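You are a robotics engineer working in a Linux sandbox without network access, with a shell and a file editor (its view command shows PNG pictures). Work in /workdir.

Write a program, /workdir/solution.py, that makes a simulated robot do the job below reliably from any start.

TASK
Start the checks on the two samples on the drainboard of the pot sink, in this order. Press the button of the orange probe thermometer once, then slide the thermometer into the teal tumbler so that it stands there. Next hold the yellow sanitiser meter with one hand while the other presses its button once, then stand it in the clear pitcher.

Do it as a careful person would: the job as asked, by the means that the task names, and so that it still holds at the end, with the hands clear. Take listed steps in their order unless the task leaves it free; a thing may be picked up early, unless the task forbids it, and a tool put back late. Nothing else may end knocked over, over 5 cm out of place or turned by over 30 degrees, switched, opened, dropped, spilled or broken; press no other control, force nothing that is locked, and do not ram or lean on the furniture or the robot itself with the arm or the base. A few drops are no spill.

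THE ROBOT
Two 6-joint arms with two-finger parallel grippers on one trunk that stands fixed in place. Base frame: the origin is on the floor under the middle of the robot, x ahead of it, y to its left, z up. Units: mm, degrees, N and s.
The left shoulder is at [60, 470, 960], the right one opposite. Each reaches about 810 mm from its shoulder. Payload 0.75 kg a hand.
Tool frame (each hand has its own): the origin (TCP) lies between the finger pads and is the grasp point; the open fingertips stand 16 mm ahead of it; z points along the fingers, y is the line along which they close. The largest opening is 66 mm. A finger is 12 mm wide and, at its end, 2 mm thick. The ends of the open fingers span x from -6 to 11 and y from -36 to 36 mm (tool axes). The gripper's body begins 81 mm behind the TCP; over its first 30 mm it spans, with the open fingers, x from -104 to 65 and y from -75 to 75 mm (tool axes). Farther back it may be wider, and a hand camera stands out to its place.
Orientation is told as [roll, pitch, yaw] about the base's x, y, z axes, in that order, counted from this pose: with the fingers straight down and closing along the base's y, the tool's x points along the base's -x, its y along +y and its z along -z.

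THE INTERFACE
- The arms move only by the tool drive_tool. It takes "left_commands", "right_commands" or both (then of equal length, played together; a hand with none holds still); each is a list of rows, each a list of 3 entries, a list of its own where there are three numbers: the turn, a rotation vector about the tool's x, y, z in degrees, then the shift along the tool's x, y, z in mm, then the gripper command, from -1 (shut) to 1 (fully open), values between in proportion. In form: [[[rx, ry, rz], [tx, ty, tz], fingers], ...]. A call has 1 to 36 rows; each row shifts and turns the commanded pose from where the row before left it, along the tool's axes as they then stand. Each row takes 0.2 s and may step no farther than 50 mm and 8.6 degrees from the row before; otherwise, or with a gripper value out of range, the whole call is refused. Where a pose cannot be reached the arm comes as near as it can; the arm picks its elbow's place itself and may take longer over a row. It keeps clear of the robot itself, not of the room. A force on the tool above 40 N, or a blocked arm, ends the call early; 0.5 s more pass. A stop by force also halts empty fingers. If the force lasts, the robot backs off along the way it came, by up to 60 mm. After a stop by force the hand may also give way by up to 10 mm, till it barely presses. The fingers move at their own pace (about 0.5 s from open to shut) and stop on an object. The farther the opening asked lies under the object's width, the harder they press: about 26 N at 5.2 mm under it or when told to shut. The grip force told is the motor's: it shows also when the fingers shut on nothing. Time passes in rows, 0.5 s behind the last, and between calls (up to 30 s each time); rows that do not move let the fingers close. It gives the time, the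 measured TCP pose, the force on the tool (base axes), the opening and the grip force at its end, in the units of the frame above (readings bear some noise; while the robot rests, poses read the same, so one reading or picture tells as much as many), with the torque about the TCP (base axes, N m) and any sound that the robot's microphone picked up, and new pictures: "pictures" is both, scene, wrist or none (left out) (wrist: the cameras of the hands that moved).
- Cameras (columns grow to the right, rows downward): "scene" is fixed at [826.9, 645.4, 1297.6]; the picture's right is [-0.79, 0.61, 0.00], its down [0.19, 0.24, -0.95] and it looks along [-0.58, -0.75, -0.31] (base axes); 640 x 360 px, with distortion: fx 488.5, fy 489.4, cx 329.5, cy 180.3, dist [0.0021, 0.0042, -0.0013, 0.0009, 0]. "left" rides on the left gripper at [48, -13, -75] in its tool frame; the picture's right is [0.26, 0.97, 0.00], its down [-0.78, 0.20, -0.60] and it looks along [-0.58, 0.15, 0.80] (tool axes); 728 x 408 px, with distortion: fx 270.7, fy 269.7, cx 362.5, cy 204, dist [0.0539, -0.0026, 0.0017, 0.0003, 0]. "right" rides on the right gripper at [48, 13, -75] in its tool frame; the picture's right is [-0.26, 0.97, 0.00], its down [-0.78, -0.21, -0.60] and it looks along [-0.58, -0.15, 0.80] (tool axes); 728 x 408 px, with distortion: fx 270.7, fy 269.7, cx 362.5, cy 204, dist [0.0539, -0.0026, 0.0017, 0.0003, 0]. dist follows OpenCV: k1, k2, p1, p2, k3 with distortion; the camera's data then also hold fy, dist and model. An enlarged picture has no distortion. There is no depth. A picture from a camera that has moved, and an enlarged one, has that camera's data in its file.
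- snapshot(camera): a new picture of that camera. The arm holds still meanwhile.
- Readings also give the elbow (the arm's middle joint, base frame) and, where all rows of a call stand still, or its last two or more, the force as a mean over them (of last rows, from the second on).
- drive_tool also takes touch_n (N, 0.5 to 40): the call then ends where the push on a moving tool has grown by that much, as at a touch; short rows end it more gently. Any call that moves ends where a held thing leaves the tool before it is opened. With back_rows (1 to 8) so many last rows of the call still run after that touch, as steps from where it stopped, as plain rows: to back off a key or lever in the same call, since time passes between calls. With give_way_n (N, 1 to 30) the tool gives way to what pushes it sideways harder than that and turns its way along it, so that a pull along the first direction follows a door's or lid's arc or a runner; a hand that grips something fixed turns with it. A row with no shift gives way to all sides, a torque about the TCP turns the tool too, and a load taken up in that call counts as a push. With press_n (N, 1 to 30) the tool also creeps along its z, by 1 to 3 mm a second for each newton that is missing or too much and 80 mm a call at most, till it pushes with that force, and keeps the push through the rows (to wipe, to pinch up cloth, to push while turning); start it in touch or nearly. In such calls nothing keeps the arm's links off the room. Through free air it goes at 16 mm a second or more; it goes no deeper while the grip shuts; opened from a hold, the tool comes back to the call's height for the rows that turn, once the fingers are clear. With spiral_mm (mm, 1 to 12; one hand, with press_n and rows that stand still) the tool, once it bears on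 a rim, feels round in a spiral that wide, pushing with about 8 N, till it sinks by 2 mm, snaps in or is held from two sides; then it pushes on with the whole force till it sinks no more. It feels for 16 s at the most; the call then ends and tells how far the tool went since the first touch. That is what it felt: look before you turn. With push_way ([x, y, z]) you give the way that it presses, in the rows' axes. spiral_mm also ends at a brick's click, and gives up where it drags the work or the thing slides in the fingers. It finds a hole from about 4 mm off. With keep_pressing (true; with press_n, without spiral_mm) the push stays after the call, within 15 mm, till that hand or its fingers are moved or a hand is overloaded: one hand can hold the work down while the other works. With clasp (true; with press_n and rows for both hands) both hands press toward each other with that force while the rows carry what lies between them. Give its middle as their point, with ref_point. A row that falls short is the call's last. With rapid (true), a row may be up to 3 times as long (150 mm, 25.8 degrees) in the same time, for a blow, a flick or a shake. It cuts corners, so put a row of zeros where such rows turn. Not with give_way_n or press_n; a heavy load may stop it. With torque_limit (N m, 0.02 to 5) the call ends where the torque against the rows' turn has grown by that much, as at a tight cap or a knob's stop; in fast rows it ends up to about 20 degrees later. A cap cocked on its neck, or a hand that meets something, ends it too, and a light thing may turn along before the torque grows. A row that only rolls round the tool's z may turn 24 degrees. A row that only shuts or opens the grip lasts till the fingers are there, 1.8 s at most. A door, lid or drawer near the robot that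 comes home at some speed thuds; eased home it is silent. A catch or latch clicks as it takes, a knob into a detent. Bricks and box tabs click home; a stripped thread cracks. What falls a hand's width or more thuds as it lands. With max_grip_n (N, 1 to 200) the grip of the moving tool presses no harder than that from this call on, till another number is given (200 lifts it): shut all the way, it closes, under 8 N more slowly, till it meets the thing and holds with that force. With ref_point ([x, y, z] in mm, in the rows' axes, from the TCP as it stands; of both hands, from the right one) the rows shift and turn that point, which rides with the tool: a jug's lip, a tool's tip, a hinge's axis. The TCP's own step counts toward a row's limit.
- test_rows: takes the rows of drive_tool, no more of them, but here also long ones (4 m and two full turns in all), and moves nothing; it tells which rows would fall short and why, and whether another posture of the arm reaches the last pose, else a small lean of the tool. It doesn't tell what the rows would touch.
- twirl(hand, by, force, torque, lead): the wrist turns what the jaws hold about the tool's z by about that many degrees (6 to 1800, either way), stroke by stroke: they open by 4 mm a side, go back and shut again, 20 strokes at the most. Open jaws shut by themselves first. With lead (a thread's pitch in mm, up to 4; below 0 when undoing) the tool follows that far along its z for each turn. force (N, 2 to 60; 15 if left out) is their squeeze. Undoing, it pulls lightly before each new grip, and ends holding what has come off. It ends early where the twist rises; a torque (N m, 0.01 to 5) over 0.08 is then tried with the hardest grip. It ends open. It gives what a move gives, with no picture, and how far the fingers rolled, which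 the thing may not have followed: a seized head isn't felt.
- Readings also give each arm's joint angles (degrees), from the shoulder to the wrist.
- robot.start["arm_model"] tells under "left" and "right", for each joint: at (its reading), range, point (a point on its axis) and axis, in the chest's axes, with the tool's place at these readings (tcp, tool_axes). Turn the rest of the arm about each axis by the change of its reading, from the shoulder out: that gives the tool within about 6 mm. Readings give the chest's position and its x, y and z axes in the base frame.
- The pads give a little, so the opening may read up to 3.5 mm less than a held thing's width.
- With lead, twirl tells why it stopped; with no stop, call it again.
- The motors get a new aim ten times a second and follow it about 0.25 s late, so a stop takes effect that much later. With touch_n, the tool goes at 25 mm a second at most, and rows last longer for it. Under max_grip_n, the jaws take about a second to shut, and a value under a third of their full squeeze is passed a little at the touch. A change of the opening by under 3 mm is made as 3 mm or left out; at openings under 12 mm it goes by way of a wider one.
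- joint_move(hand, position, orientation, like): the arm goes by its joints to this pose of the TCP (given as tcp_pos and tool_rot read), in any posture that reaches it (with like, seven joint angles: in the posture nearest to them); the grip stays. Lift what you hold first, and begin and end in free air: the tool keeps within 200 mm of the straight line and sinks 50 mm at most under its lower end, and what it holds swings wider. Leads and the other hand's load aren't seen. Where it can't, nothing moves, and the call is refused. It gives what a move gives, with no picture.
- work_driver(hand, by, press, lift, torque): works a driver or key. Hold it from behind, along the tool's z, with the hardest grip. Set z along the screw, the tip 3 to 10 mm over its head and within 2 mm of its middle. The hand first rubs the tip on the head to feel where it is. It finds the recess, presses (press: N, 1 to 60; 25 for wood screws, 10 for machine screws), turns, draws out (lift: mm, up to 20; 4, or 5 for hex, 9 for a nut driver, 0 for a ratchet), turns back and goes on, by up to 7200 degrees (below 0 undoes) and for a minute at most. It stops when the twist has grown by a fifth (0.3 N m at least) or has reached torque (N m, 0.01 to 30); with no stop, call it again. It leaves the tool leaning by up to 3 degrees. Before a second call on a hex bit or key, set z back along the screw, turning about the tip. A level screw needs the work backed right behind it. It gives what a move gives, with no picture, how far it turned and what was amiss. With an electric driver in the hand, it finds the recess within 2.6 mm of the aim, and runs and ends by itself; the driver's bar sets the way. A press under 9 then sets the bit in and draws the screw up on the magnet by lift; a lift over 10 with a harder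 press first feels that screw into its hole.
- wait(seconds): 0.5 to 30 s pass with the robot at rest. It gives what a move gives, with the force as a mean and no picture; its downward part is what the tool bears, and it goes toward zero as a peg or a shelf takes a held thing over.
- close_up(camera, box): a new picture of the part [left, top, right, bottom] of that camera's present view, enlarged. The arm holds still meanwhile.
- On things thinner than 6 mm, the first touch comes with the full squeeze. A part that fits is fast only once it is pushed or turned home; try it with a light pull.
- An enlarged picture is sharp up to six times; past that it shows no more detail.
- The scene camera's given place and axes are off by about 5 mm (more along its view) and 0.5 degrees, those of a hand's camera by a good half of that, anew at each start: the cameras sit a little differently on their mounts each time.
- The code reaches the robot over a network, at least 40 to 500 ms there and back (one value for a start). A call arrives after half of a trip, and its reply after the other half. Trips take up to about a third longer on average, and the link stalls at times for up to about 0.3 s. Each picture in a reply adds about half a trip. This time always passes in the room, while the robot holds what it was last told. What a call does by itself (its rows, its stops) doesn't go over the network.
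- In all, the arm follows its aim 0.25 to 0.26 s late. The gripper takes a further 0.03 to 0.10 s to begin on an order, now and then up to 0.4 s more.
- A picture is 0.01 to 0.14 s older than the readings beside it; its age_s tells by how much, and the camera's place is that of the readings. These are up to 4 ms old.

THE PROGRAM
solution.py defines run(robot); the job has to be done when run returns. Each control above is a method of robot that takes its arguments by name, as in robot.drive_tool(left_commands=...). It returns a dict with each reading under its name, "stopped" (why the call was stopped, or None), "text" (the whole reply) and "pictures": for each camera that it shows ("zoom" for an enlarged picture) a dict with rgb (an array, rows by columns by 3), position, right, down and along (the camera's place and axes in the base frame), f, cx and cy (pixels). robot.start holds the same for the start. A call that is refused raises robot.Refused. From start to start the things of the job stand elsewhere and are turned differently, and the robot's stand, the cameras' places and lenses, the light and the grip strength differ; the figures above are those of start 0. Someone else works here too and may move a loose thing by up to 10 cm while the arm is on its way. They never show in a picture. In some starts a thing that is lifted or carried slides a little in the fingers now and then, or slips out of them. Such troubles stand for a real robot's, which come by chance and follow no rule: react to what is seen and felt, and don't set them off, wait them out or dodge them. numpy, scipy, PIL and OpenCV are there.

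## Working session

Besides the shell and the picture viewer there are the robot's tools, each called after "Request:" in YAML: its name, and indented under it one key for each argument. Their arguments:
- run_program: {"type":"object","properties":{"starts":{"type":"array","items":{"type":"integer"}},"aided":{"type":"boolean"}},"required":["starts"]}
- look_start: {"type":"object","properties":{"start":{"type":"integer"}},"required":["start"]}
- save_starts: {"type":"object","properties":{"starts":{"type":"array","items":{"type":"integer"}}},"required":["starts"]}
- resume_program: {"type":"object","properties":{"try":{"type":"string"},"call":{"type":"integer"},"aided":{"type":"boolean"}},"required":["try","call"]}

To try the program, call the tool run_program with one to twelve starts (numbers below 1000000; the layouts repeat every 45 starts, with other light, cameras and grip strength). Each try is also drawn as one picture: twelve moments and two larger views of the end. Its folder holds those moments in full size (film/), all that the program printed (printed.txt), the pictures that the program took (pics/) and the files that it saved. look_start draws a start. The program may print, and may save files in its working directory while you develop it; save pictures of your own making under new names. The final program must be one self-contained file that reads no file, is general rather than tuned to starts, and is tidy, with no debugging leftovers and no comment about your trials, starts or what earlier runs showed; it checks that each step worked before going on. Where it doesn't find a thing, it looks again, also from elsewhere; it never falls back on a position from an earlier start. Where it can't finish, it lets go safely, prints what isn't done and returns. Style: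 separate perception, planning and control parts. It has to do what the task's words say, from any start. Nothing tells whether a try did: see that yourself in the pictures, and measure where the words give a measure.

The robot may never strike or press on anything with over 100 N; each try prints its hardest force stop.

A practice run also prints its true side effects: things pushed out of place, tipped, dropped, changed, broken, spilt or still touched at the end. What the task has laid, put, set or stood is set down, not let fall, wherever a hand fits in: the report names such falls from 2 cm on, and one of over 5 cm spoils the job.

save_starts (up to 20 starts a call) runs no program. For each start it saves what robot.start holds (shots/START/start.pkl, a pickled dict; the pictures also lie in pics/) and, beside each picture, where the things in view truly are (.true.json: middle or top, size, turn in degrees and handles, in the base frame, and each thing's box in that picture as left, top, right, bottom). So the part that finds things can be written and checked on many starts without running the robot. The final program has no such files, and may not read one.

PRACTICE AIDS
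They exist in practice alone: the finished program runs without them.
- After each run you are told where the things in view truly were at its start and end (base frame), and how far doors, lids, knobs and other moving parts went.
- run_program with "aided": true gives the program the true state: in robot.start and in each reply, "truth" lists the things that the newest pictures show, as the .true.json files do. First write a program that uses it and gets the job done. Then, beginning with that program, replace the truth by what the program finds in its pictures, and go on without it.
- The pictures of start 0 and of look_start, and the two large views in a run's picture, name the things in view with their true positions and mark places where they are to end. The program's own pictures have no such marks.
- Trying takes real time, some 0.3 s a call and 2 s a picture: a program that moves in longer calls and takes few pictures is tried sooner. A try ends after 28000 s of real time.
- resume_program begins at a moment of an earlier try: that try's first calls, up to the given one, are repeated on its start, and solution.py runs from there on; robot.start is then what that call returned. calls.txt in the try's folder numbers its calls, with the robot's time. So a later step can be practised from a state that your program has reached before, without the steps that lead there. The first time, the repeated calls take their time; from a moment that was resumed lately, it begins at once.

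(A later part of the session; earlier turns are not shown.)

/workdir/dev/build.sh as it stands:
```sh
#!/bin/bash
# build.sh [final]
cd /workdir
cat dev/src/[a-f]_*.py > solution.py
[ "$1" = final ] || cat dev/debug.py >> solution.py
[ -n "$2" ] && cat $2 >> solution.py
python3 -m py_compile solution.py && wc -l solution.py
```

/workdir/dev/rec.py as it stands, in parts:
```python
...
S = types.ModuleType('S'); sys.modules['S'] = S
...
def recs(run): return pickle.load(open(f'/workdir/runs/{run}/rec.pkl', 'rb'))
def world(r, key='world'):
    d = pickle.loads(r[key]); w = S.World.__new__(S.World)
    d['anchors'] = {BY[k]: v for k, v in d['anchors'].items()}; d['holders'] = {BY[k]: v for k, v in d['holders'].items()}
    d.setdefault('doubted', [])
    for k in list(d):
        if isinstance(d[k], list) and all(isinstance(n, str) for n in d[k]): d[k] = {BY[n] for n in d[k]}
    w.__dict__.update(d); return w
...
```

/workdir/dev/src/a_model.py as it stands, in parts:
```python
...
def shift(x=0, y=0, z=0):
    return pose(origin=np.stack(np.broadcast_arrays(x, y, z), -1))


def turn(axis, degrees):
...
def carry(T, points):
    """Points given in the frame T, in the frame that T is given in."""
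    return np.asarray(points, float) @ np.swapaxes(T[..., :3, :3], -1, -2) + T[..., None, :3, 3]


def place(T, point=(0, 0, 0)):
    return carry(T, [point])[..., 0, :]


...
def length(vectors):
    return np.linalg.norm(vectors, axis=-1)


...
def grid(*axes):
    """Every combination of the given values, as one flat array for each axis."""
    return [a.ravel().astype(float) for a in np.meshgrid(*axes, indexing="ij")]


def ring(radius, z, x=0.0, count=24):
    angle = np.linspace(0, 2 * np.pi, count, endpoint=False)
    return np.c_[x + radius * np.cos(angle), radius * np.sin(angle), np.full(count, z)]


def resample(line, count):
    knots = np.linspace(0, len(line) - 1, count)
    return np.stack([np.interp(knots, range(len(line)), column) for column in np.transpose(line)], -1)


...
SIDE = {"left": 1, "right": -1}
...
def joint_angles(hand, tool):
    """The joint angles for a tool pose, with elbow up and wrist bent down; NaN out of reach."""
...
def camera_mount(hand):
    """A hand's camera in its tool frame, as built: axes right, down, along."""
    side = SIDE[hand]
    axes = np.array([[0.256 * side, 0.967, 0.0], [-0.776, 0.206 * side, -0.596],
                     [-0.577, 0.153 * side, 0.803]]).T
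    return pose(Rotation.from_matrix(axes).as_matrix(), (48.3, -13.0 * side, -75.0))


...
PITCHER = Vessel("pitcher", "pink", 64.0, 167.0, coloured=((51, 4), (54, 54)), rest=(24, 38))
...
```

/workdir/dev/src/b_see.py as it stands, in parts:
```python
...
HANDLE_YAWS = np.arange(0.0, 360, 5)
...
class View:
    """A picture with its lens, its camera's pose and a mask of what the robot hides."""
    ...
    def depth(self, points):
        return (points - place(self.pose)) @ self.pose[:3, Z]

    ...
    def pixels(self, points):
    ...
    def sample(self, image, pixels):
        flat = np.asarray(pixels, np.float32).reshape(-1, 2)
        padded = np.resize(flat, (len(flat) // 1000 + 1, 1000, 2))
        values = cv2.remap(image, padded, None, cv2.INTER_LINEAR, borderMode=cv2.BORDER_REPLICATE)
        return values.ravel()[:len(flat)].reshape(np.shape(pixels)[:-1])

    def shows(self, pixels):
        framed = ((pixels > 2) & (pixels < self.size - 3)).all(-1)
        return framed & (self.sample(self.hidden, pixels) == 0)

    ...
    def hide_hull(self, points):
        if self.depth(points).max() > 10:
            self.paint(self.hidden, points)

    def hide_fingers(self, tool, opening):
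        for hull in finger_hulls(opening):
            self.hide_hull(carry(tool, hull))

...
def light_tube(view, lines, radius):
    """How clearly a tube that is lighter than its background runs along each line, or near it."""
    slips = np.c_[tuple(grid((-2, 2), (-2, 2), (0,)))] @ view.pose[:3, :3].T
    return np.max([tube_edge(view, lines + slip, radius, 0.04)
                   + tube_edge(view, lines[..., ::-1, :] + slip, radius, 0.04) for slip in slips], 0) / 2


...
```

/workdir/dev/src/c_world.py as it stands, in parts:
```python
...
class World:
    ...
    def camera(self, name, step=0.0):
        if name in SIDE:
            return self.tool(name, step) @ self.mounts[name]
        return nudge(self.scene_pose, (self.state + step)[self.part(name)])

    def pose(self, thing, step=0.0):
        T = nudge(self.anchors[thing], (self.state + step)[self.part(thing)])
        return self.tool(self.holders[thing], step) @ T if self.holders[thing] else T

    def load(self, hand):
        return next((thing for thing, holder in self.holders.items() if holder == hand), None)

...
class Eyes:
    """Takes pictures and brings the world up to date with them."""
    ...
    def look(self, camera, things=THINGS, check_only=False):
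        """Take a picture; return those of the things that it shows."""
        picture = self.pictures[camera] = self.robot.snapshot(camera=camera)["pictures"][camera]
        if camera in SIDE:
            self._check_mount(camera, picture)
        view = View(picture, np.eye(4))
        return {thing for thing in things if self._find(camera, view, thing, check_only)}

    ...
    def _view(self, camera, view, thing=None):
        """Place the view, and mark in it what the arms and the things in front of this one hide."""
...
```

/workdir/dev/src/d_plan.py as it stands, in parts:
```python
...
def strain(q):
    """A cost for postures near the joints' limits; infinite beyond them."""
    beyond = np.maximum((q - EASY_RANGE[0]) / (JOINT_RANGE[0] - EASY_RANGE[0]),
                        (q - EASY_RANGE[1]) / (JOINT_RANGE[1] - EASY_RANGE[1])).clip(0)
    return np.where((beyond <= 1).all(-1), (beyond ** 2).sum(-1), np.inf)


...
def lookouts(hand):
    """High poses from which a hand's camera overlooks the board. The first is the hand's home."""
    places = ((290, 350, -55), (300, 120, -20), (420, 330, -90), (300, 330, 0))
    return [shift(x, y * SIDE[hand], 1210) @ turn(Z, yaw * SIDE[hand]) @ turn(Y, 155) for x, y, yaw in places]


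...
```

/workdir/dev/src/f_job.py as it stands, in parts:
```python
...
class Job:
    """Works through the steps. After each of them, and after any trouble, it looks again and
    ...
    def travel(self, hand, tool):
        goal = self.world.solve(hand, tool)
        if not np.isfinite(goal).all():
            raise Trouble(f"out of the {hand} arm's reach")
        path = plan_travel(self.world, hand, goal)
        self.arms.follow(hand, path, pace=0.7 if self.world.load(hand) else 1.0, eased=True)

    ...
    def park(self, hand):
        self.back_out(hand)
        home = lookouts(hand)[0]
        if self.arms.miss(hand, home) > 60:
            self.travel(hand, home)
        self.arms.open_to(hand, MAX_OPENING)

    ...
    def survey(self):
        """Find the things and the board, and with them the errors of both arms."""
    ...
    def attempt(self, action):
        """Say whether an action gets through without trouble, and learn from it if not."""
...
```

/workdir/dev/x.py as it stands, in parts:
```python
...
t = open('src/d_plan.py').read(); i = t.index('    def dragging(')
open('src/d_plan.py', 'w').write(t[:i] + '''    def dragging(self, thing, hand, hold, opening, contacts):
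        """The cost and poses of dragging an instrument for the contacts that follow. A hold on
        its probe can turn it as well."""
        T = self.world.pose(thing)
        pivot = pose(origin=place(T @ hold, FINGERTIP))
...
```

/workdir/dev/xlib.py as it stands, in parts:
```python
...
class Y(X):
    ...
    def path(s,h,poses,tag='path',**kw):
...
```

View /workdir/dev/m.png

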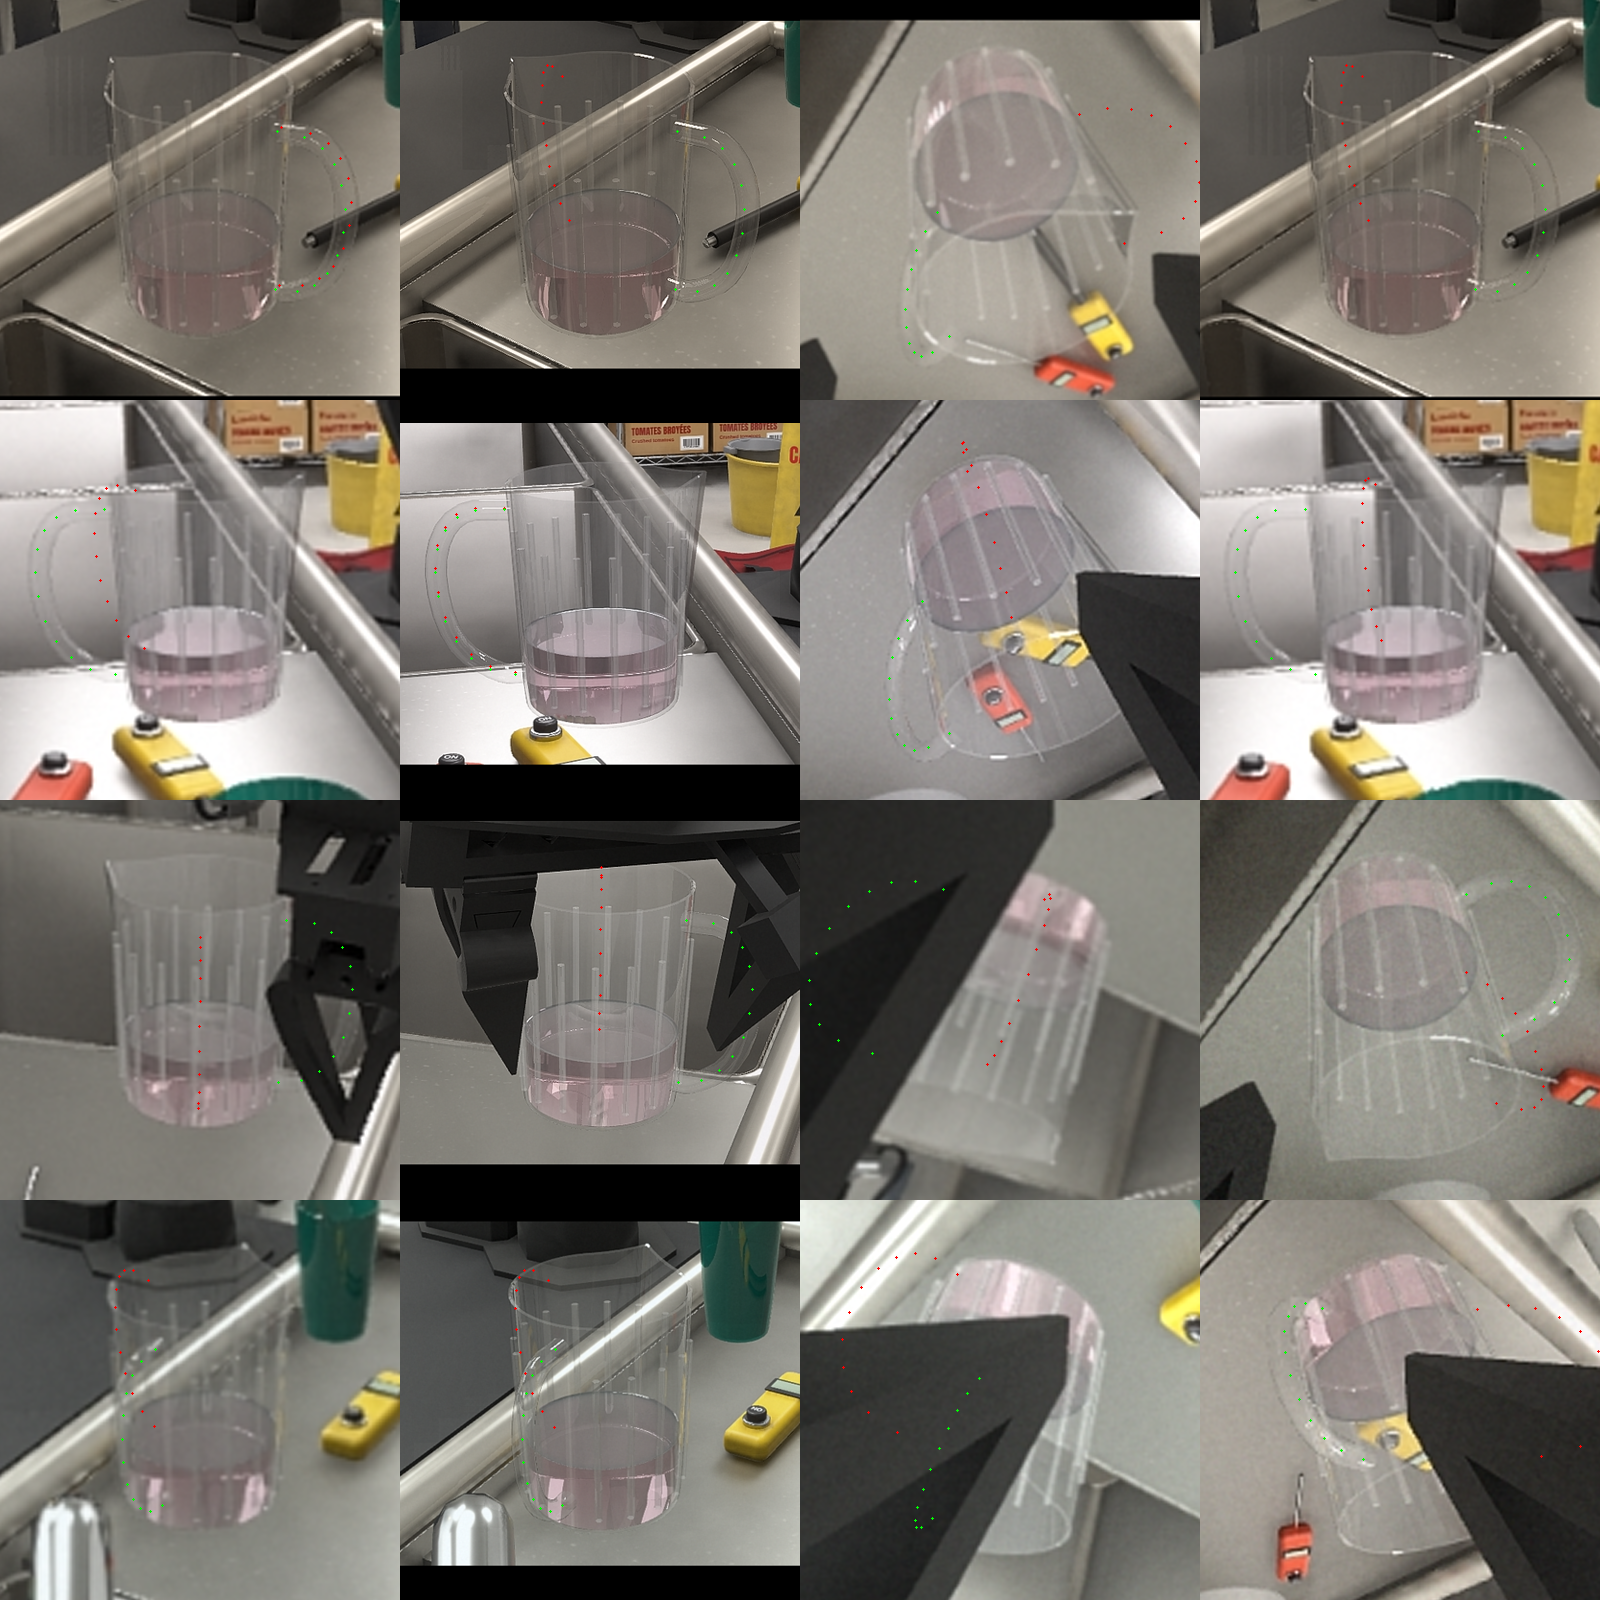

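```bash
cd /workdir/dev && cat > t63.py <<'E'
"""collect the survey's pitcher pictures -> handle.pkl"""
from rec import *
import os
D={}
for run in sorted(os.listdir('/workdir/runs')):
    if run[:3]<'012' or not os.path.exists(f'/workdir/runs/{run}/rec.pkl'): continue
    s=int(run.split('start')[1])
    try: R=[r for r in recs(run) if r['thing']=='pitcher']
    except Exception as e: continue
    R=[r for r in R if r['n']<=22]
    hand=[i for i,r in enumerate(R) if r['cam']=='right']
    if not hand or hand[0]<2 or hand[0]+1>=len(R): continue
    i=hand[0]; ty=[t['yaw'] for r in R for t in (r['truth'] or []) if t['name']=='pitcher']
    if not ty: continue
    D[s]=dict(run=run,yaw=ty[0],looks=[dict(cam=r['cam'],pic=r['pic'],found=r['found']) for r in R[i-2:i+2]],after=R[i+1]['after'])
pickle.dump(D,open('handle.pkl','wb')); print(len(D),sorted(D))
E
python3 t63.py; cat > t64.py <<'E'
from rec import *
import cv2
D=pickle.load(open('handle.pkl','rb')); Y=S.HANDLE_YAWS
def tensor(v,sig):
    L=np.log(cv2.GaussianBlur(v.rgb.astype(np.float32).mean(2),(0,0),0.6)+20)
    gx,gy=cv2.Sobel(L,cv2.CV_32F,1,0)/8,cv2.Sobel(L,cv2.CV_32F,0,1)/8
    return [cv2.GaussianBlur(a,(0,0),sig) for a in (gx*gx,gx*gy,gy*gy)]
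def aligned(v,lines,radius,sig=1.0,noise=0.004):
    xx,xy,yy=tensor(v,sig); out=[]
    sight,along=lines-S.place(v.pose),np.gradient(lines,axis=-2)
    left=np.cross(along,sight)/(S.length(along)*S.length(sight))[...,None]; wt=S.length(left); left/=wt[...,None]+1e-9
    for slip in np.c_[tuple(S.grid((-3,0,3),(-3,0,3),(0,)))]@v.pose[:3,:3].T:
        e=0
        for sg in (-1,1):
            P=v.pixels(lines+slip+sg*radius*left); t=np.gradient(P,axis=-2); t/=S.length(t)[...,None]+1e-9
            a,b,c=(v.sample(m,P) for m in (xx,xy,yy))
            e=e+(((c-a)*(t[...,0]**2-t[...,1]**2)-4*b*t[...,0]*t[...,1])/(a+c+noise**2)*wt*v.shows(P)).mean(-1)/2
        out.append(e)
    return np.max(out,0)
res={}
for s,d in D.items():
    w=world(d,'after'); e=S.Eyes(None,w); T=w.pose(S.PITCHER); lines=S.carry(T@S.turn(2,Y),S.resample(S.HANDLE,40)); o=[]
    for l in d['looks']:
        v=e._view(l['cam'],S.View(l['pic'],np.eye(4)),S.PITCHER)
        old=S.light_tube(v,lines,7.5)
        v.hide_hull(S.carry(T,np.r_[S.ring(57,0,count=24),S.ring(70,167,count=24)]))
        vis=v.shows(v.pixels(lines)).mean(-1)
        o.append([old*l['found'],S.light_tube(v,lines,7.5),aligned(v,lines,7.5),vis])
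    res[s]=(d['yaw'],np.array(o))
pickle.dump(res,open('hres.pkl','wb'))
E
python3 t64.py; cat > t65.py <<'E'
import pickle,numpy as np
res=pickle.load(open('hres.pkl','rb')); Y=np.arange(0,360,5)
def ev(name,f):
    m=[]
    for s,(y,o) in res.items():
        sc=f(o); d=abs((Y-y+180)%360-180); m.append((sc[d<=10].max()-sc[d>22].max(),s))
    m.sort(); print(name,'wrong',sum(a<0 for a,_ in m),'median %.2f'%m[len(m)//2][0],[(round(float(a),2),s) for a,s in m[:6]])
ev('old',lambda o:o[:,0].sum(0))
for b in (0,0.1,0.2):
    ev(f'light {b}',lambda o:(o[:,1]-b*o[:,3]).sum(0))
    ev(f'aligned {b}',lambda o:(o[:,2]-b*o[:,3]).sum(0))
    ev(f'both {b}',lambda o:((o[:,1]+o[:,2])/2-b*o[:,3]).sum(0))
E
python3 t65.py
```

```text
Traceback (most recent call last):
  File "/workdir/dev/t63.py", line 15, in <module>
    D[s]=dict(run=run,yaw=ty[0],looks=[dict(cam=r['cam'],pic=r['pic'],found=r['found']) for r in R[i-2:i+2]],after=R[i+1]['after'])
                                                                                                                   ~~~~~~^^^^^^^^^
KeyError: 'after'
Traceback (most recent call last):
  File "/workdir/dev/t64.py", line 3, in <module>
    D=pickle.load(open('handle.pkl','rb')); Y=S.HANDLE_YAWS
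                  ~~~~^^^^^^^^^^^^^^^^^^^
FileNotFoundError: [Errno 2] No such file or directory: 'handle.pkl'
Traceback (most recent call last):
  File "/workdir/dev/t65.py", line 2, in <module>
    res=pickle.load(open('hres.pkl','rb')); Y=np.arange(0,360,5)
                    ~~~~^^^^^^^^^^^^^^^^^
FileNotFoundError: [Errno 2] No such file or directory: 'hres.pkl'
```

```bash
cd /workdir/dev && sed -i "s/    if not ty: continue/    if not ty or 'after' not in R[i+1]: continue/" t63.py && python3 t63.py && python3 t64.py && python3 t65.py
```

```text
38 [0, 1, 2, 3, 4, 5, 6, 7, 8, 9, 10, 11, 12, 13, 14, 15, 16, 17, 18, 19, 20, 21, 22, 23, 24, 25, 26, 27, 28, 29, 30, 31, 32, 33, 34, 46, 49, 50]
old wrong 3 median 0.65 [(-0.26, 18), (-0.24, 7), (-0.03, 16), (0.02, 8), (0.05, 32), (0.13, 22)]
light 0 wrong 2 median 0.83 [(-0.61, 17), (-0.23, 18), (0.01, 23), (0.08, 3), (0.14, 22), (0.2, 5)]
aligned 0 wrong 2 median 0.86 [(-0.22, 17), (-0.01, 18), (0.0, 13), (0.1, 26), (0.31, 0), (0.38, 32)]
both 0 wrong 2 median 0.90 [(-0.25, 17), (-0.08, 18), (0.29, 23), (0.3, 26), (0.36, 13), (0.41, 2)]
light 0.1 wrong 4 median 0.81 [(-0.38, 17), (-0.23, 18), (-0.01, 23), (-0.01, 3), (0.13, 22), (0.16, 12)]
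aligned 0.1 wrong 2 median 0.89 [(-0.13, 17), (-0.04, 13), (0.07, 18), (0.13, 26), (0.21, 32), (0.29, 2)]
both 0.1 wrong 2 median 0.90 [(-0.07, 17), (-0.07, 18), (0.19, 13), (0.26, 23), (0.28, 2), (0.3, 32)]
light 0.2 wrong 6 median 0.69 [(-0.24, 18), (-0.16, 3), (-0.14, 17), (-0.08, 22), (-0.05, 23), (-0.01, 12)]
aligned 0.2 wrong 2 median 0.75 [(-0.11, 13), (-0.07, 17), (0.03, 18), (0.04, 32), (0.13, 2), (0.18, 26)]
both 0.2 wrong 2 median 0.71 [(-0.08, 18), (-0.07, 17), (0.02, 13), (0.11, 2), (0.13, 32), (0.19, 12)]
```

```bash
cd /workdir/dev && cat > x5.py <<'E'


def _work(self):
    self.survey()
    for hand in ("right", "left"):
        for tool in lookouts(hand)[1:3 if hand == "right" else 2]:
            self.attempt(lambda: (self.travel(hand, tool), self.eyes.look(hand, [PITCHER])))
        self.park(hand)
Job.work = _work
E
./build.sh debug dev/x5.py
```

```text
2087 solution.py
```

Request:
run_program:
  starts: [62,63,58,68,77,47,71,52,53,61,48,67]
  aided: true

```text
start 62: the program ran to its end; ended at 38 s after 20 calls; force stops 0; side effects: none; picture: runs/029_start62/film.png
truly, at the start (base frame, mm): probe thermometer on key middle [462.0, 302.0, 922.0], slid to -0.0 (shut 0.0, open 4.0); probe thermometer middle [460.0, 210.0, 904.0], turned -2.0 degrees; teal cup top [370.0, 276.0, 897.0], turned -90.0 degrees; sanitiser meter middle [380.0, 118.0, 904.0], turned 180.0 degrees; sanitiser meter on key middle [380.0, 21.0, 922.0], slid to -0.0 (shut 0.0, open 4.0); tumbler middle [370.0, 276.0, 956.0], turned -90.0 degrees; pitcher middle [357.0, -153.0, 977.0], turned 67.0 degrees; round tub middle [800.0, 206.0, 947.0], turned -90.0 degrees
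truly, at the end (base frame, mm): probe thermometer on key middle [462.0, 302.0, 922.0], slid to -0.0 (shut 0.0, open 4.0); probe thermometer middle [460.0, 210.0, 904.0], turned -2.0 degrees; teal cup top [370.0, 276.0, 897.0], turned -90.0 degrees; sanitiser meter middle [380.0, 118.0, 904.0], turned 180.0 degrees; sanitiser meter on key middle [380.0, 21.0, 922.0], slid to -0.0 (shut 0.0, open 4.0); tumbler middle [370.0, 276.0, 956.0], turned -90.0 degrees; pitcher middle [357.0, -153.0, 977.0], turned 67.0 degrees
truly, parts that move: probe thermometer on key slides from 0 (shut) to 4 (open) mm: -0 at the start, -0 to -0 on the way, -0 at the end; sanitiser meter on key slides from 0 (shut) to 4 (open) mm: -0 at the start, -0 to -0 on the way, -0 at the end

start 63: the program ran to its end; ended at 42 s after 20 calls; force stops 0; side effects: none; picture: runs/029_start63/film.png
truly, at the start (base frame, mm): probe thermometer on key middle [697.0, 239.0, 922.0], slid to -0.0 (shut 0.0, open 4.0); probe thermometer middle [633.0, 172.0, 904.0], turned -44.0 degrees; teal cup top [356.0, 272.0, 897.0], turned -171.0 degrees; sanitiser meter middle [460.0, 192.0, 904.0], turned 180.0 degrees; sanitiser meter on key middle [460.0, 95.0, 922.0], slid to -0.0 (shut 0.0, open 4.0); tumbler middle [356.0, 272.0, 956.0], turned -171.0 degrees; pitcher middle [394.0, -52.0, 977.0], turned -85.0 degrees
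truly, at the end (base frame, mm): probe thermometer on key middle [697.0, 239.0, 922.0], slid to -0.0 (shut 0.0, open 4.0); probe thermometer middle [633.0, 172.0, 904.0], turned -44.0 degrees; teal cup top [356.0, 272.0, 897.0], turned -171.0 degrees; sanitiser meter middle [460.0, 192.0, 904.0], turned 180.0 degrees; sanitiser meter on key middle [460.0, 95.0, 922.0], slid to -0.0 (shut 0.0, open 4.0); pitcher sink top [391.0, -20.0, 897.0], turned -85.0 degrees; tumbler middle [356.0, 272.0, 956.0], turned -171.0 degrees; pitcher middle [394.0, -52.0, 977.0], turned -85.0 degrees
truly, parts that move: probe thermometer on key slides from 0 (shut) to 4 (open) mm: -0 at the start, -0 to -0 on the way, -0 at the end; sanitiser meter on key slides from 0 (shut) to 4 (open) mm: -0 at the start, -0 to -0 on the way, -0 at the end

start 58: the program ran to its end; ended at 47 s after 21 calls; force stops 0; side effects: none; picture: runs/029_start58/film.png
truly, at the start (base frame, mm): probe thermometer on key middle [577.0, -82.0, 922.0], slid to -0.0 (shut 0.0, open 4.0); probe thermometer middle [529.0, -3.0, 904.0], turned -149.0 degrees; teal cup top [429.0, 228.0, 897.0], turned 20.0 degrees; sanitiser meter middle [402.0, 8.0, 904.0], turned 178.0 degrees; sanitiser meter on key middle [399.0, -88.0, 922.0], slid to -0.0 (shut 0.0, open 4.0); tumbler middle [429.0, 228.0, 956.0], turned 20.0 degrees; pitcher middle [399.0, -207.0, 977.0], turned 180.0 degrees
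truly, at the end (base frame, mm): probe thermometer on key middle [577.0, -82.0, 922.0], slid to -0.0 (shut 0.0, open 4.0); probe thermometer middle [529.0, -3.0, 904.0], turned -149.0 degrees; teal cup top [429.0, 228.0, 897.0], turned 20.0 degrees; sanitiser meter middle [402.0, 8.0, 904.0], turned 178.0 degrees; sanitiser meter on key middle [399.0, -88.0, 922.0], slid to -0.0 (shut 0.0, open 4.0); pitcher middle [399.0, -207.0, 977.0], turned 180.0 degrees; tumbler middle [429.0, 228.0, 956.0], turned 20.0 degrees
truly, parts that move: probe thermometer on key slides from 0 (shut) to 4 (open) mm: -0 at the start, -0 to -0 on the way, -0 at the end; sanitiser meter on key slides from 0 (shut) to 4 (open) mm: -0 at the start, -0 to -0 on the way, -0 at the end

start 68: the simulator could not run this start; take another

start 77: the program ran to its end; ended at 49 s after 21 calls; force stops 0; side effects: none; picture: runs/029_start77/film.png
truly, at the start (base frame, mm): probe thermometer on key middle [451.0, 5.0, 922.0], slid to -0.0 (shut 0.0, open 4.0); probe thermometer middle [531.0, 52.0, 904.0], turned 120.0 degrees; teal cup top [432.0, 335.0, 897.0], turned -37.0 degrees; sanitiser meter middle [380.0, 111.0, 904.0], turned 180.0 degrees; sanitiser meter on key middle [380.0, 14.0, 922.0], slid to -0.0 (shut 0.0, open 4.0); pitcher middle [359.0, -132.0, 977.0], turned 176.0 degrees; tumbler middle [432.0, 335.0, 956.0], turned -37.0 degrees
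truly, at the end (base frame, mm): probe thermometer on key middle [451.0, 5.0, 922.0], slid to -0.0 (shut 0.0, open 4.0); probe thermometer middle [531.0, 52.0, 904.0], turned 120.0 degrees; teal cup top [432.0, 335.0, 897.0], turned -37.0 degrees; sanitiser meter middle [380.0, 111.0, 904.0], turned 180.0 degrees; sanitiser meter on key middle [380.0, 14.0, 922.0], slid to -0.0 (shut 0.0, open 4.0); pitcher sink top [391.0, -134.0, 897.0], turned 176.0 degrees; tumbler middle [432.0, 335.0, 956.0], turned -37.0 degrees; pitcher middle [359.0, -132.0, 977.0], turned 176.0 degrees
truly, parts that move: probe thermometer on key slides from 0 (shut) to 4 (open) mm: -0 at the start, -0 to -0 on the way, -0 at the end; sanitiser meter on key slides from 0 (shut) to 4 (open) mm: -0 at the start, -0 to -0 on the way, -0 at the end

start 47: the program ran to its end; ended at 46 s after 21 calls; force stops 0; side effects: none; picture: runs/029_start47/film.png
truly, at the start (base frame, mm): probe thermometer on key middle [644.0, -196.0, 922.0], slid to -0.0 (shut 0.0, open 4.0); probe thermometer middle [552.0, -202.0, 904.0], turned -86.0 degrees; teal cup top [441.0, 94.0, 897.0], turned 101.0 degrees; sanitiser meter middle [427.0, -33.0, 904.0], turned -67.0 degrees; sanitiser meter on key middle [516.0, 4.0, 922.0], slid to -0.0 (shut 0.0, open 4.0); tumbler middle [441.0, 94.0, 956.0], turned 101.0 degrees; pitcher middle [412.0, -322.0, 977.0], turned 0.0 degrees
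truly, at the end (base frame, mm): probe thermometer on key middle [644.0, -196.0, 922.0], slid to -0.0 (shut 0.0, open 4.0); probe thermometer middle [552.0, -202.0, 904.0], turned -86.0 degrees; teal cup top [441.0, 94.0, 897.0], turned 101.0 degrees; sanitiser meter middle [427.0, -33.0, 904.0], turned -67.0 degrees; sanitiser meter on key middle [516.0, 4.0, 922.0], slid to -0.0 (shut 0.0, open 4.0); pitcher sink top [380.0, -322.0, 897.0], turned 0.0 degrees; pitcher middle [412.0, -322.0, 977.0], turned 0.0 degrees; tumbler middle [441.0, 94.0, 956.0], turned 101.0 degrees
truly, parts that move: probe thermometer on key slides from 0 (shut) to 4 (open) mm: -0 at the start, -0 to -0 on the way, -0 at the end; sanitiser meter on key slides from 0 (shut) to 4 (open) mm: -0 at the start, -0 to -0 on the way, -0 at the end

start 71: the program ran to its end; ended at 43 s after 20 calls; force stops 0; side effects: none; picture: runs/029_start71/film.png
truly, at the start (base frame, mm): probe thermometer on key middle [554.0, 313.0, 922.0], slid to -0.0 (shut 0.0, open 4.0); probe thermometer middle [533.0, 223.0, 904.0], turned -13.0 degrees; teal cup top [424.0, 343.0, 897.0], turned 13.0 degrees; sanitiser meter middle [431.0, 141.0, 904.0], turned 180.0 degrees; sanitiser meter on key middle [431.0, 45.0, 922.0], slid to -0.0 (shut 0.0, open 4.0); tumbler middle [424.0, 343.0, 956.0], turned 13.0 degrees; pitcher middle [564.0, -85.0, 977.0], turned 63.0 degrees
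truly, at the end (base frame, mm): probe thermometer on key middle [554.0, 313.0, 922.0], slid to -0.0 (shut 0.0, open 4.0); probe thermometer middle [533.0, 223.0, 904.0], turned -13.0 degrees; teal cup top [424.0, 343.0, 897.0], turned 13.0 degrees; sanitiser meter middle [431.0, 141.0, 904.0], turned 180.0 degrees; sanitiser meter on key middle [431.0, 45.0, 922.0], slid to -0.0 (shut 0.0, open 4.0); tumbler middle [424.0, 343.0, 956.0], turned 13.0 degrees; pitcher middle [564.0, -85.0, 977.0], turned 63.0 degrees
truly, parts that move: probe thermometer on key slides from 0 (shut) to 4 (open) mm: -0 at the start, -0 to -0 on the way, -0 at the end; sanitiser meter on key slides from 0 (shut) to 4 (open) mm: -0 at the start, -0 to -0 on the way, -0 at the end

start 52: the program ran to its end; ended at 43 s after 21 calls; force stops 0; side effects: none; picture: runs/029_start52/film.png
truly, at the start (base frame, mm): probe thermometer on key middle [556.0, 125.0, 922.0], slid to -0.0 (shut 0.0, open 4.0); probe thermometer middle [565.0, 32.0, 904.0], turned 6.0 degrees; teal cup top [367.0, 190.0, 897.0], turned 123.0 degrees; sanitiser meter middle [456.0, -23.0, 904.0], turned -17.0 degrees; sanitiser meter on key middle [484.0, 70.0, 922.0], slid to -0.0 (shut 0.0, open 4.0); pitcher middle [412.0, -221.0, 977.0], turned 0.0 degrees; tumbler middle [367.0, 190.0, 956.0], turned 123.0 degrees
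truly, at the end (base frame, mm): probe thermometer on key middle [556.0, 125.0, 922.0], slid to -0.0 (shut 0.0, open 4.0); probe thermometer middle [565.0, 32.0, 904.0], turned 6.0 degrees; teal cup top [367.0, 190.0, 897.0], turned 123.0 degrees; sanitiser meter middle [456.0, -23.0, 904.0], turned -17.0 degrees; sanitiser meter on key middle [484.0, 70.0, 922.0], slid to -0.0 (shut 0.0, open 4.0); pitcher middle [412.0, -221.0, 977.0], turned 0.0 degrees; tumbler middle [367.0, 190.0, 956.0], turned 123.0 degrees
truly, parts that move: probe thermometer on key slides from 0 (shut) to 4 (open) mm: -0 at the start, -0 to -0 on the way, -0 at the end; sanitiser meter on key slides from 0 (shut) to 4 (open) mm: -0 at the start, -0 to -0 on the way, -0 at the end

start 53: the program ran to its end; ended at 42 s after 21 calls; force stops 0; side effects: none; picture: runs/029_start53/film.png
truly, at the start (base frame, mm): probe thermometer on key middle [498.0, 38.0, 922.0], slid to -0.0 (shut 0.0, open 4.0); probe thermometer middle [529.0, 125.0, 904.0], turned 160.0 degrees; teal cup top [412.0, 333.0, 897.0], turned 175.0 degrees; sanitiser meter middle [412.0, 85.0, 904.0], turned -167.0 degrees; sanitiser meter on key middle [434.0, -9.0, 922.0], slid to -0.0 (shut 0.0, open 4.0); pitcher middle [412.0, -115.0, 977.0], turned 0.0 degrees; tumbler middle [412.0, 333.0, 956.0], turned 175.0 degrees
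truly, at the end (base frame, mm): probe thermometer on key middle [498.0, 38.0, 922.0], slid to -0.0 (shut 0.0, open 4.0); probe thermometer middle [529.0, 125.0, 904.0], turned 160.0 degrees; teal cup top [412.0, 333.0, 897.0], turned 175.0 degrees; sanitiser meter middle [412.0, 85.0, 904.0], turned -167.0 degrees; sanitiser meter on key middle [434.0, -9.0, 922.0], slid to -0.0 (shut 0.0, open 4.0); pitcher sink top [380.0, -115.0, 897.0], turned 0.0 degrees; tumbler middle [412.0, 333.0, 956.0], turned 175.0 degrees; pitcher middle [412.0, -115.0, 977.0], turned 0.0 degrees
truly, parts that move: probe thermometer on key slides from 0 (shut) to 4 (open) mm: -0 at the start, -0 to -0 on the way, -0 at the end; sanitiser meter on key slides from 0 (shut) to 4 (open) mm: -0 at the start, -0 to -0 on the way, -0 at the end

start 61: the program ran to its end; ended at 41 s after 21 calls; force stops 0; side effects: none; picture: runs/029_start61/film.png
truly, at the start (base frame, mm): probe thermometer on key middle [461.0, 166.0, 922.0], slid to -0.0 (shut 0.0, open 4.0); probe thermometer middle [482.0, 76.0, 904.0], turned 13.0 degrees; teal cup top [457.0, 277.0, 897.0], turned -164.0 degrees; sanitiser meter middle [361.0, 118.0, 904.0], turned 179.0 degrees; sanitiser meter on key middle [360.0, 22.0, 922.0], slid to -0.0 (shut 0.0, open 4.0); pitcher middle [407.0, -188.0, 977.0], turned 169.0 degrees; tumbler middle [457.0, 277.0, 956.0], turned -164.0 degrees
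truly, at the end (base frame, mm): probe thermometer on key middle [461.0, 166.0, 922.0], slid to -0.0 (shut 0.0, open 4.0); probe thermometer middle [482.0, 76.0, 904.0], turned 13.0 degrees; teal cup top [457.0, 277.0, 897.0], turned -164.0 degrees; sanitiser meter middle [361.0, 118.0, 904.0], turned 179.0 degrees; sanitiser meter on key middle [360.0, 22.0, 922.0], slid to -0.0 (shut 0.0, open 4.0); tumbler middle [457.0, 277.0, 956.0], turned -164.0 degrees; pitcher middle [407.0, -188.0, 977.0], turned 169.0 degrees
truly, parts that move: probe thermometer on key slides from 0 (shut) to 4 (open) mm: -0 at the start, -0 to -0 on the way, -0 at the end; sanitiser meter on key slides from 0 (shut) to 4 (open) mm: -0 at the start, -0 to -0 on the way, -0 at the end

start 48: the program ran to its end; ended at 53 s after 21 calls; force stops 0; side effects: none; picture: runs/029_start48/film.png
truly, at the start (base frame, mm): probe thermometer on key middle [660.0, 226.0, 922.0], slid to -0.0 (shut 0.0, open 4.0); probe thermometer middle [624.0, 141.0, 904.0], turned -23.0 degrees; teal cup top [478.0, 250.0, 897.0], turned -83.0 degrees; sanitiser meter middle [392.0, 63.0, 904.0], turned -132.0 degrees; sanitiser meter on key middle [464.0, -1.0, 922.0], slid to -0.0 (shut 0.0, open 4.0); pitcher middle [635.0, -120.0, 977.0], turned 34.0 degrees; tumbler middle [478.0, 250.0, 956.0], turned -83.0 degrees
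truly, at the end (base frame, mm): probe thermometer on key middle [660.0, 226.0, 922.0], slid to -0.0 (shut 0.0, open 4.0); probe thermometer middle [624.0, 141.0, 904.0], turned -23.0 degrees; teal cup top [478.0, 250.0, 897.0], turned -83.0 degrees; sanitiser meter middle [392.0, 63.0, 904.0], turned -132.0 degrees; sanitiser meter on key middle [464.0, -1.0, 922.0], slid to -0.0 (shut 0.0, open 4.0); tumbler middle [478.0, 250.0, 956.0], turned -83.0 degrees
truly, parts that move: probe thermometer on key slides from 0 (shut) to 4 (open) mm: -0 at the start, -0 to -0 on the way, -0 at the end; sanitiser meter on key slides from 0 (shut) to 4 (open) mm: -0 at the start, -0 to -0 on the way, -0 at the end

start 67: the program ran to its end; ended at 45 s after 21 calls; force stops 0; side effects: none; picture: runs/029_start67/film.png
truly, at the start (base frame, mm): probe thermometer on key middle [510.0, 91.0, 922.0], slid to -0.0 (shut 0.0, open 4.0); probe thermometer middle [504.0, 183.0, 904.0], turned -176.0 degrees; teal cup top [395.0, 276.0, 897.0], turned 130.0 degrees; sanitiser meter middle [430.0, 62.0, 904.0], turned 180.0 degrees; sanitiser meter on key middle [430.0, -35.0, 922.0], slid to -0.0 (shut 0.0, open 4.0); tumbler middle [395.0, 276.0, 956.0], turned 130.0 degrees; pitcher middle [578.0, -125.0, 977.0], turned -14.0 degrees
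truly, at the end (base frame, mm): probe thermometer on key middle [510.0, 91.0, 922.0], slid to -0.0 (shut 0.0, open 4.0); probe thermometer middle [504.0, 183.0, 904.0], turned -176.0 degrees; teal cup top [395.0, 276.0, 897.0], turned 130.0 degrees; sanitiser meter middle [430.0, 62.0, 904.0], turned 180.0 degrees; sanitiser meter on key middle [430.0, -35.0, 922.0], slid to -0.0 (shut 0.0, open 4.0); tumbler middle [395.0, 276.0, 956.0], turned 130.0 degrees; pitcher middle [578.0, -125.0, 977.0], turned -14.0 degrees
truly, parts that move: probe thermometer on key slides from 0 (shut) to 4 (open) mm: -0 at the start, -0 to -0 on the way, -0 at the end; sanitiser meter on key slides from 0 (shut) to 4 (open) mm: -0 at the start, -0 to -0 on the way, -0 at the end
```

```bash
cd /workdir/dev && cat > t66.py <<'E'
from rec import *
import cv2, glob
src=open('t64.py').read(); exec(src[src.index('def tensor'):src.index('res={}')]); Y=S.HANDLE_YAWS
ims=[]
for d in sorted(glob.glob('/workdir/runs/029_start*/rec.pkl')):
    run=d.split('/')[3]; R=[r for r in recs(run) if r['thing']=='pitcher']; y=[t['yaw'] for r in R for t in r['truth'] if t['name']=='pitcher'][0]
    dd=abs((Y-y+180)%360-180); line=''; tot=0
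    for r in R[2:]:
        w=world(r,'after'); T=w.pose(S.PITCHER); lines=S.carry(T@S.turn(2,Y),S.resample(S.HANDLE,40))
        v=S.Eyes(None,w)._view(r['cam'],S.View(r['pic'],np.eye(4)),S.PITCHER)
        v.hide_hull(S.carry(T,np.r_[S.ring(57,0,count=24),S.ring(70,167,count=24)]))
        sc=(S.light_tube(v,lines,7.5)+aligned(v,lines,7.5))/2-0.1*v.shows(v.pixels(lines)).mean(-1); tot=tot+sc
        line+=f" {r['cam'][0]}{'' if r['found'] else '-'}:{sc[dd<=10].max():.2f}/{sc[dd>22].max():.2f}"
        if r is R[-3] or r is R[-1]:
            im=r['pic']['rgb'].copy()
            for p in v.pixels(lines[int(round(y/5))%72,::3]): cv2.circle(im,tuple(p.clip(-999,999).astype(int)),1,(0,255,0),-1)
            ims.append(cv2.resize(im,(400,224),interpolation=cv2.INTER_AREA))
    print(run[9:],line,' total %.2f/%.2f'%(tot[dd<=10].max(),tot[dd>22].max()))
ims=ims[:16]
cv2.imwrite('m.png',np.vstack([np.hstack(ims[i:i+4]) for i in range(0,len(ims),4)])[...,::-1])
E
python3 t66.py
```

```text
47  s:0.18/0.09 l-:0.00/0.00 r:0.01/0.06 s:0.24/0.08 r:0.08/0.01 r-:0.03/0.02 l:0.05/0.01  total 0.44/0.15
48  s:0.17/0.04 l:0.34/0.16 r:0.00/0.11 s:0.10/0.05 r:0.05/0.15 r:0.00/0.12 l:0.63/0.05  total 1.28/0.04
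52  s:0.37/0.14 l-:0.05/0.05 r:0.04/0.06 s:0.15/0.11 r:0.03/0.02 r:0.25/0.03 l:0.15/0.03  total 0.94/0.23
53  s:0.13/0.05 l-:0.65/0.08 r:0.31/0.09 s:0.07/0.06 r:0.01/0.03 r:0.30/0.13 l:0.13/0.03  total 1.54/0.11
58  s:0.37/0.23 l:0.00/0.22 r:0.22/0.05 s:0.29/0.21 r:0.07/0.03 r:0.16/0.03 l:0.07/0.05  total 1.12/0.41
61  s:0.47/0.13 l:0.00/0.20 r:0.38/0.09 s:0.41/0.18 r:0.01/0.06 r:0.14/0.10 l:0.29/0.02  total 1.62/0.28
62  s:0.00/0.10 l-:0.07/0.01 r:0.01/0.17 s:0.00/0.10 r:0.25/0.03 r:0.00/0.09 l:0.28/0.01  total 0.59/0.17
63  s:0.00/0.27 l:0.00/0.08 r:0.15/0.14 s:0.00/0.31 r:0.45/0.01 r:0.02/0.17 l:0.02/0.04  total 0.57/0.50
67  s:0.38/0.10 l:0.18/0.16 r:0.17/0.17 s:0.34/0.14 r:0.02/0.05 r:0.37/0.13 l:0.03/0.06  total 1.45/0.19
71  s:0.00/0.07 l:0.61/0.16 r:0.01/0.07 s:0.00/0.08 r:0.45/0.06 r:0.00/0.08 l:0.71/0.04  total 1.78/0.04
77  s:0.28/0.22 l:0.00/0.17 r:0.34/0.05 s:0.29/0.22 r:0.00/0.09 r:0.02/0.11 l:0.00/0.02  total 0.85/0.52
```

View /workdir/dev/m.png

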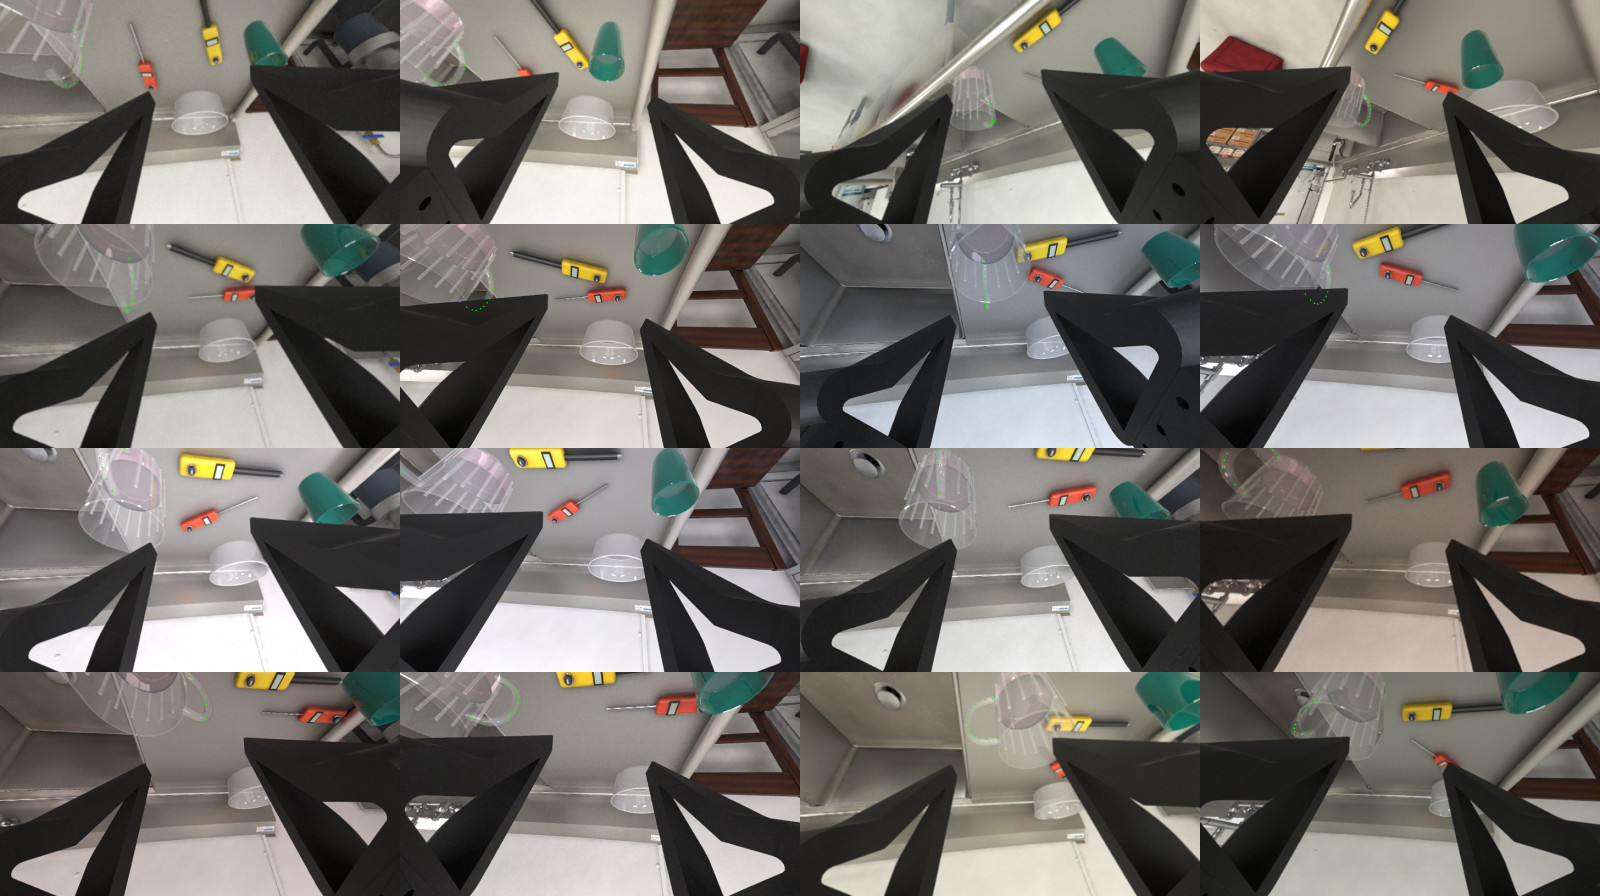

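```bash
cd /workdir/dev && cat > t67.py <<'E'
from rec import *
D=pickle.load(open('handle.pkl','rb')); Y=S.HANDLE_YAWS[::3]
pic={c:next(l['pic'] for l in D[0]['looks'] if l['cam']==c) for c in ('left','right')}
Ts=[world(d,'after').pose(S.PITCHER) for s,d in D.items() if s<45]
def vis(v,T,base):
    v.hidden[:]=base; v.hide_hull(S.carry(T,np.r_[S.ring(57,0,count=12),S.ring(70,167,count=12)]))
    L=S.carry(T@S.turn(2,Y),S.resample(S.HANDLE,12)); return (v.shows(v.pixels(L))&(v.depth(L)>50)).mean(-1)
def look(hand,x,y,yaw,pitch):
    tool=S.shift(x,y*S.SIDE[hand],1210)@S.turn(2,yaw*S.SIDE[hand])@S.turn(1,pitch)
    st=S.strain(S.joint_angles(hand,tool))
    if not st<0.35: return None
    v=S.View(pic[hand],tool@S.camera_mount(hand)); v.hide_fingers(tool,66); base=v.hidden.copy()
    return np.array([vis(v,T,base) for T in Ts])
have=np.array([vis(S.View(d['looks'][3]['pic'],world(d,'after').camera('scene')),T,0) for (s,d),T in zip(D.items(),Ts)]) if 0 else None
have=np.array([vis(S.View(d['looks'][3]['pic'],world(d,'after').camera('scene')),world(d,'after').pose(S.PITCHER),0) for s,d in D.items() if s<45])*0.5
have=have+look('left',290,350,-55,155)+look('right',290,350,-55,155)
sc=lambda a:(a.clip(0,0.8)**0.5).mean()
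print(sc(have),(have<0.3).mean())
C={}
for c in S.product((200,260,320,420),(0,120,240,360,460),(-100,-70,-40,-15,10,35),(145,160,175)):
    l,r=look('left',*c),look('right',*c)
    if l is not None and r is not None: C[c]=l+r
print(len(C))
for k in range(3):
    top=sorted(C,key=lambda c:-sc(have+C[c]))[:3]; have=have+C[top[0]]; print(top,round(sc(have),3),round((have<0.3).mean(),3))
E
python3 t67.py
```

```text
0.7741336260034004 0.11428571428571428
119
[(200, 120, -15, 160), (200, 240, -70, 160), (200, 240, -15, 145)] 0.886 0.006
[(320, 360, -15, 160), (320, 460, -40, 160), (320, 360, -40, 160)] 0.894 0.0
[(200, 360, -70, 145), (260, 360, -15, 145), (200, 360, -70, 160)] 0.894 0.0
```

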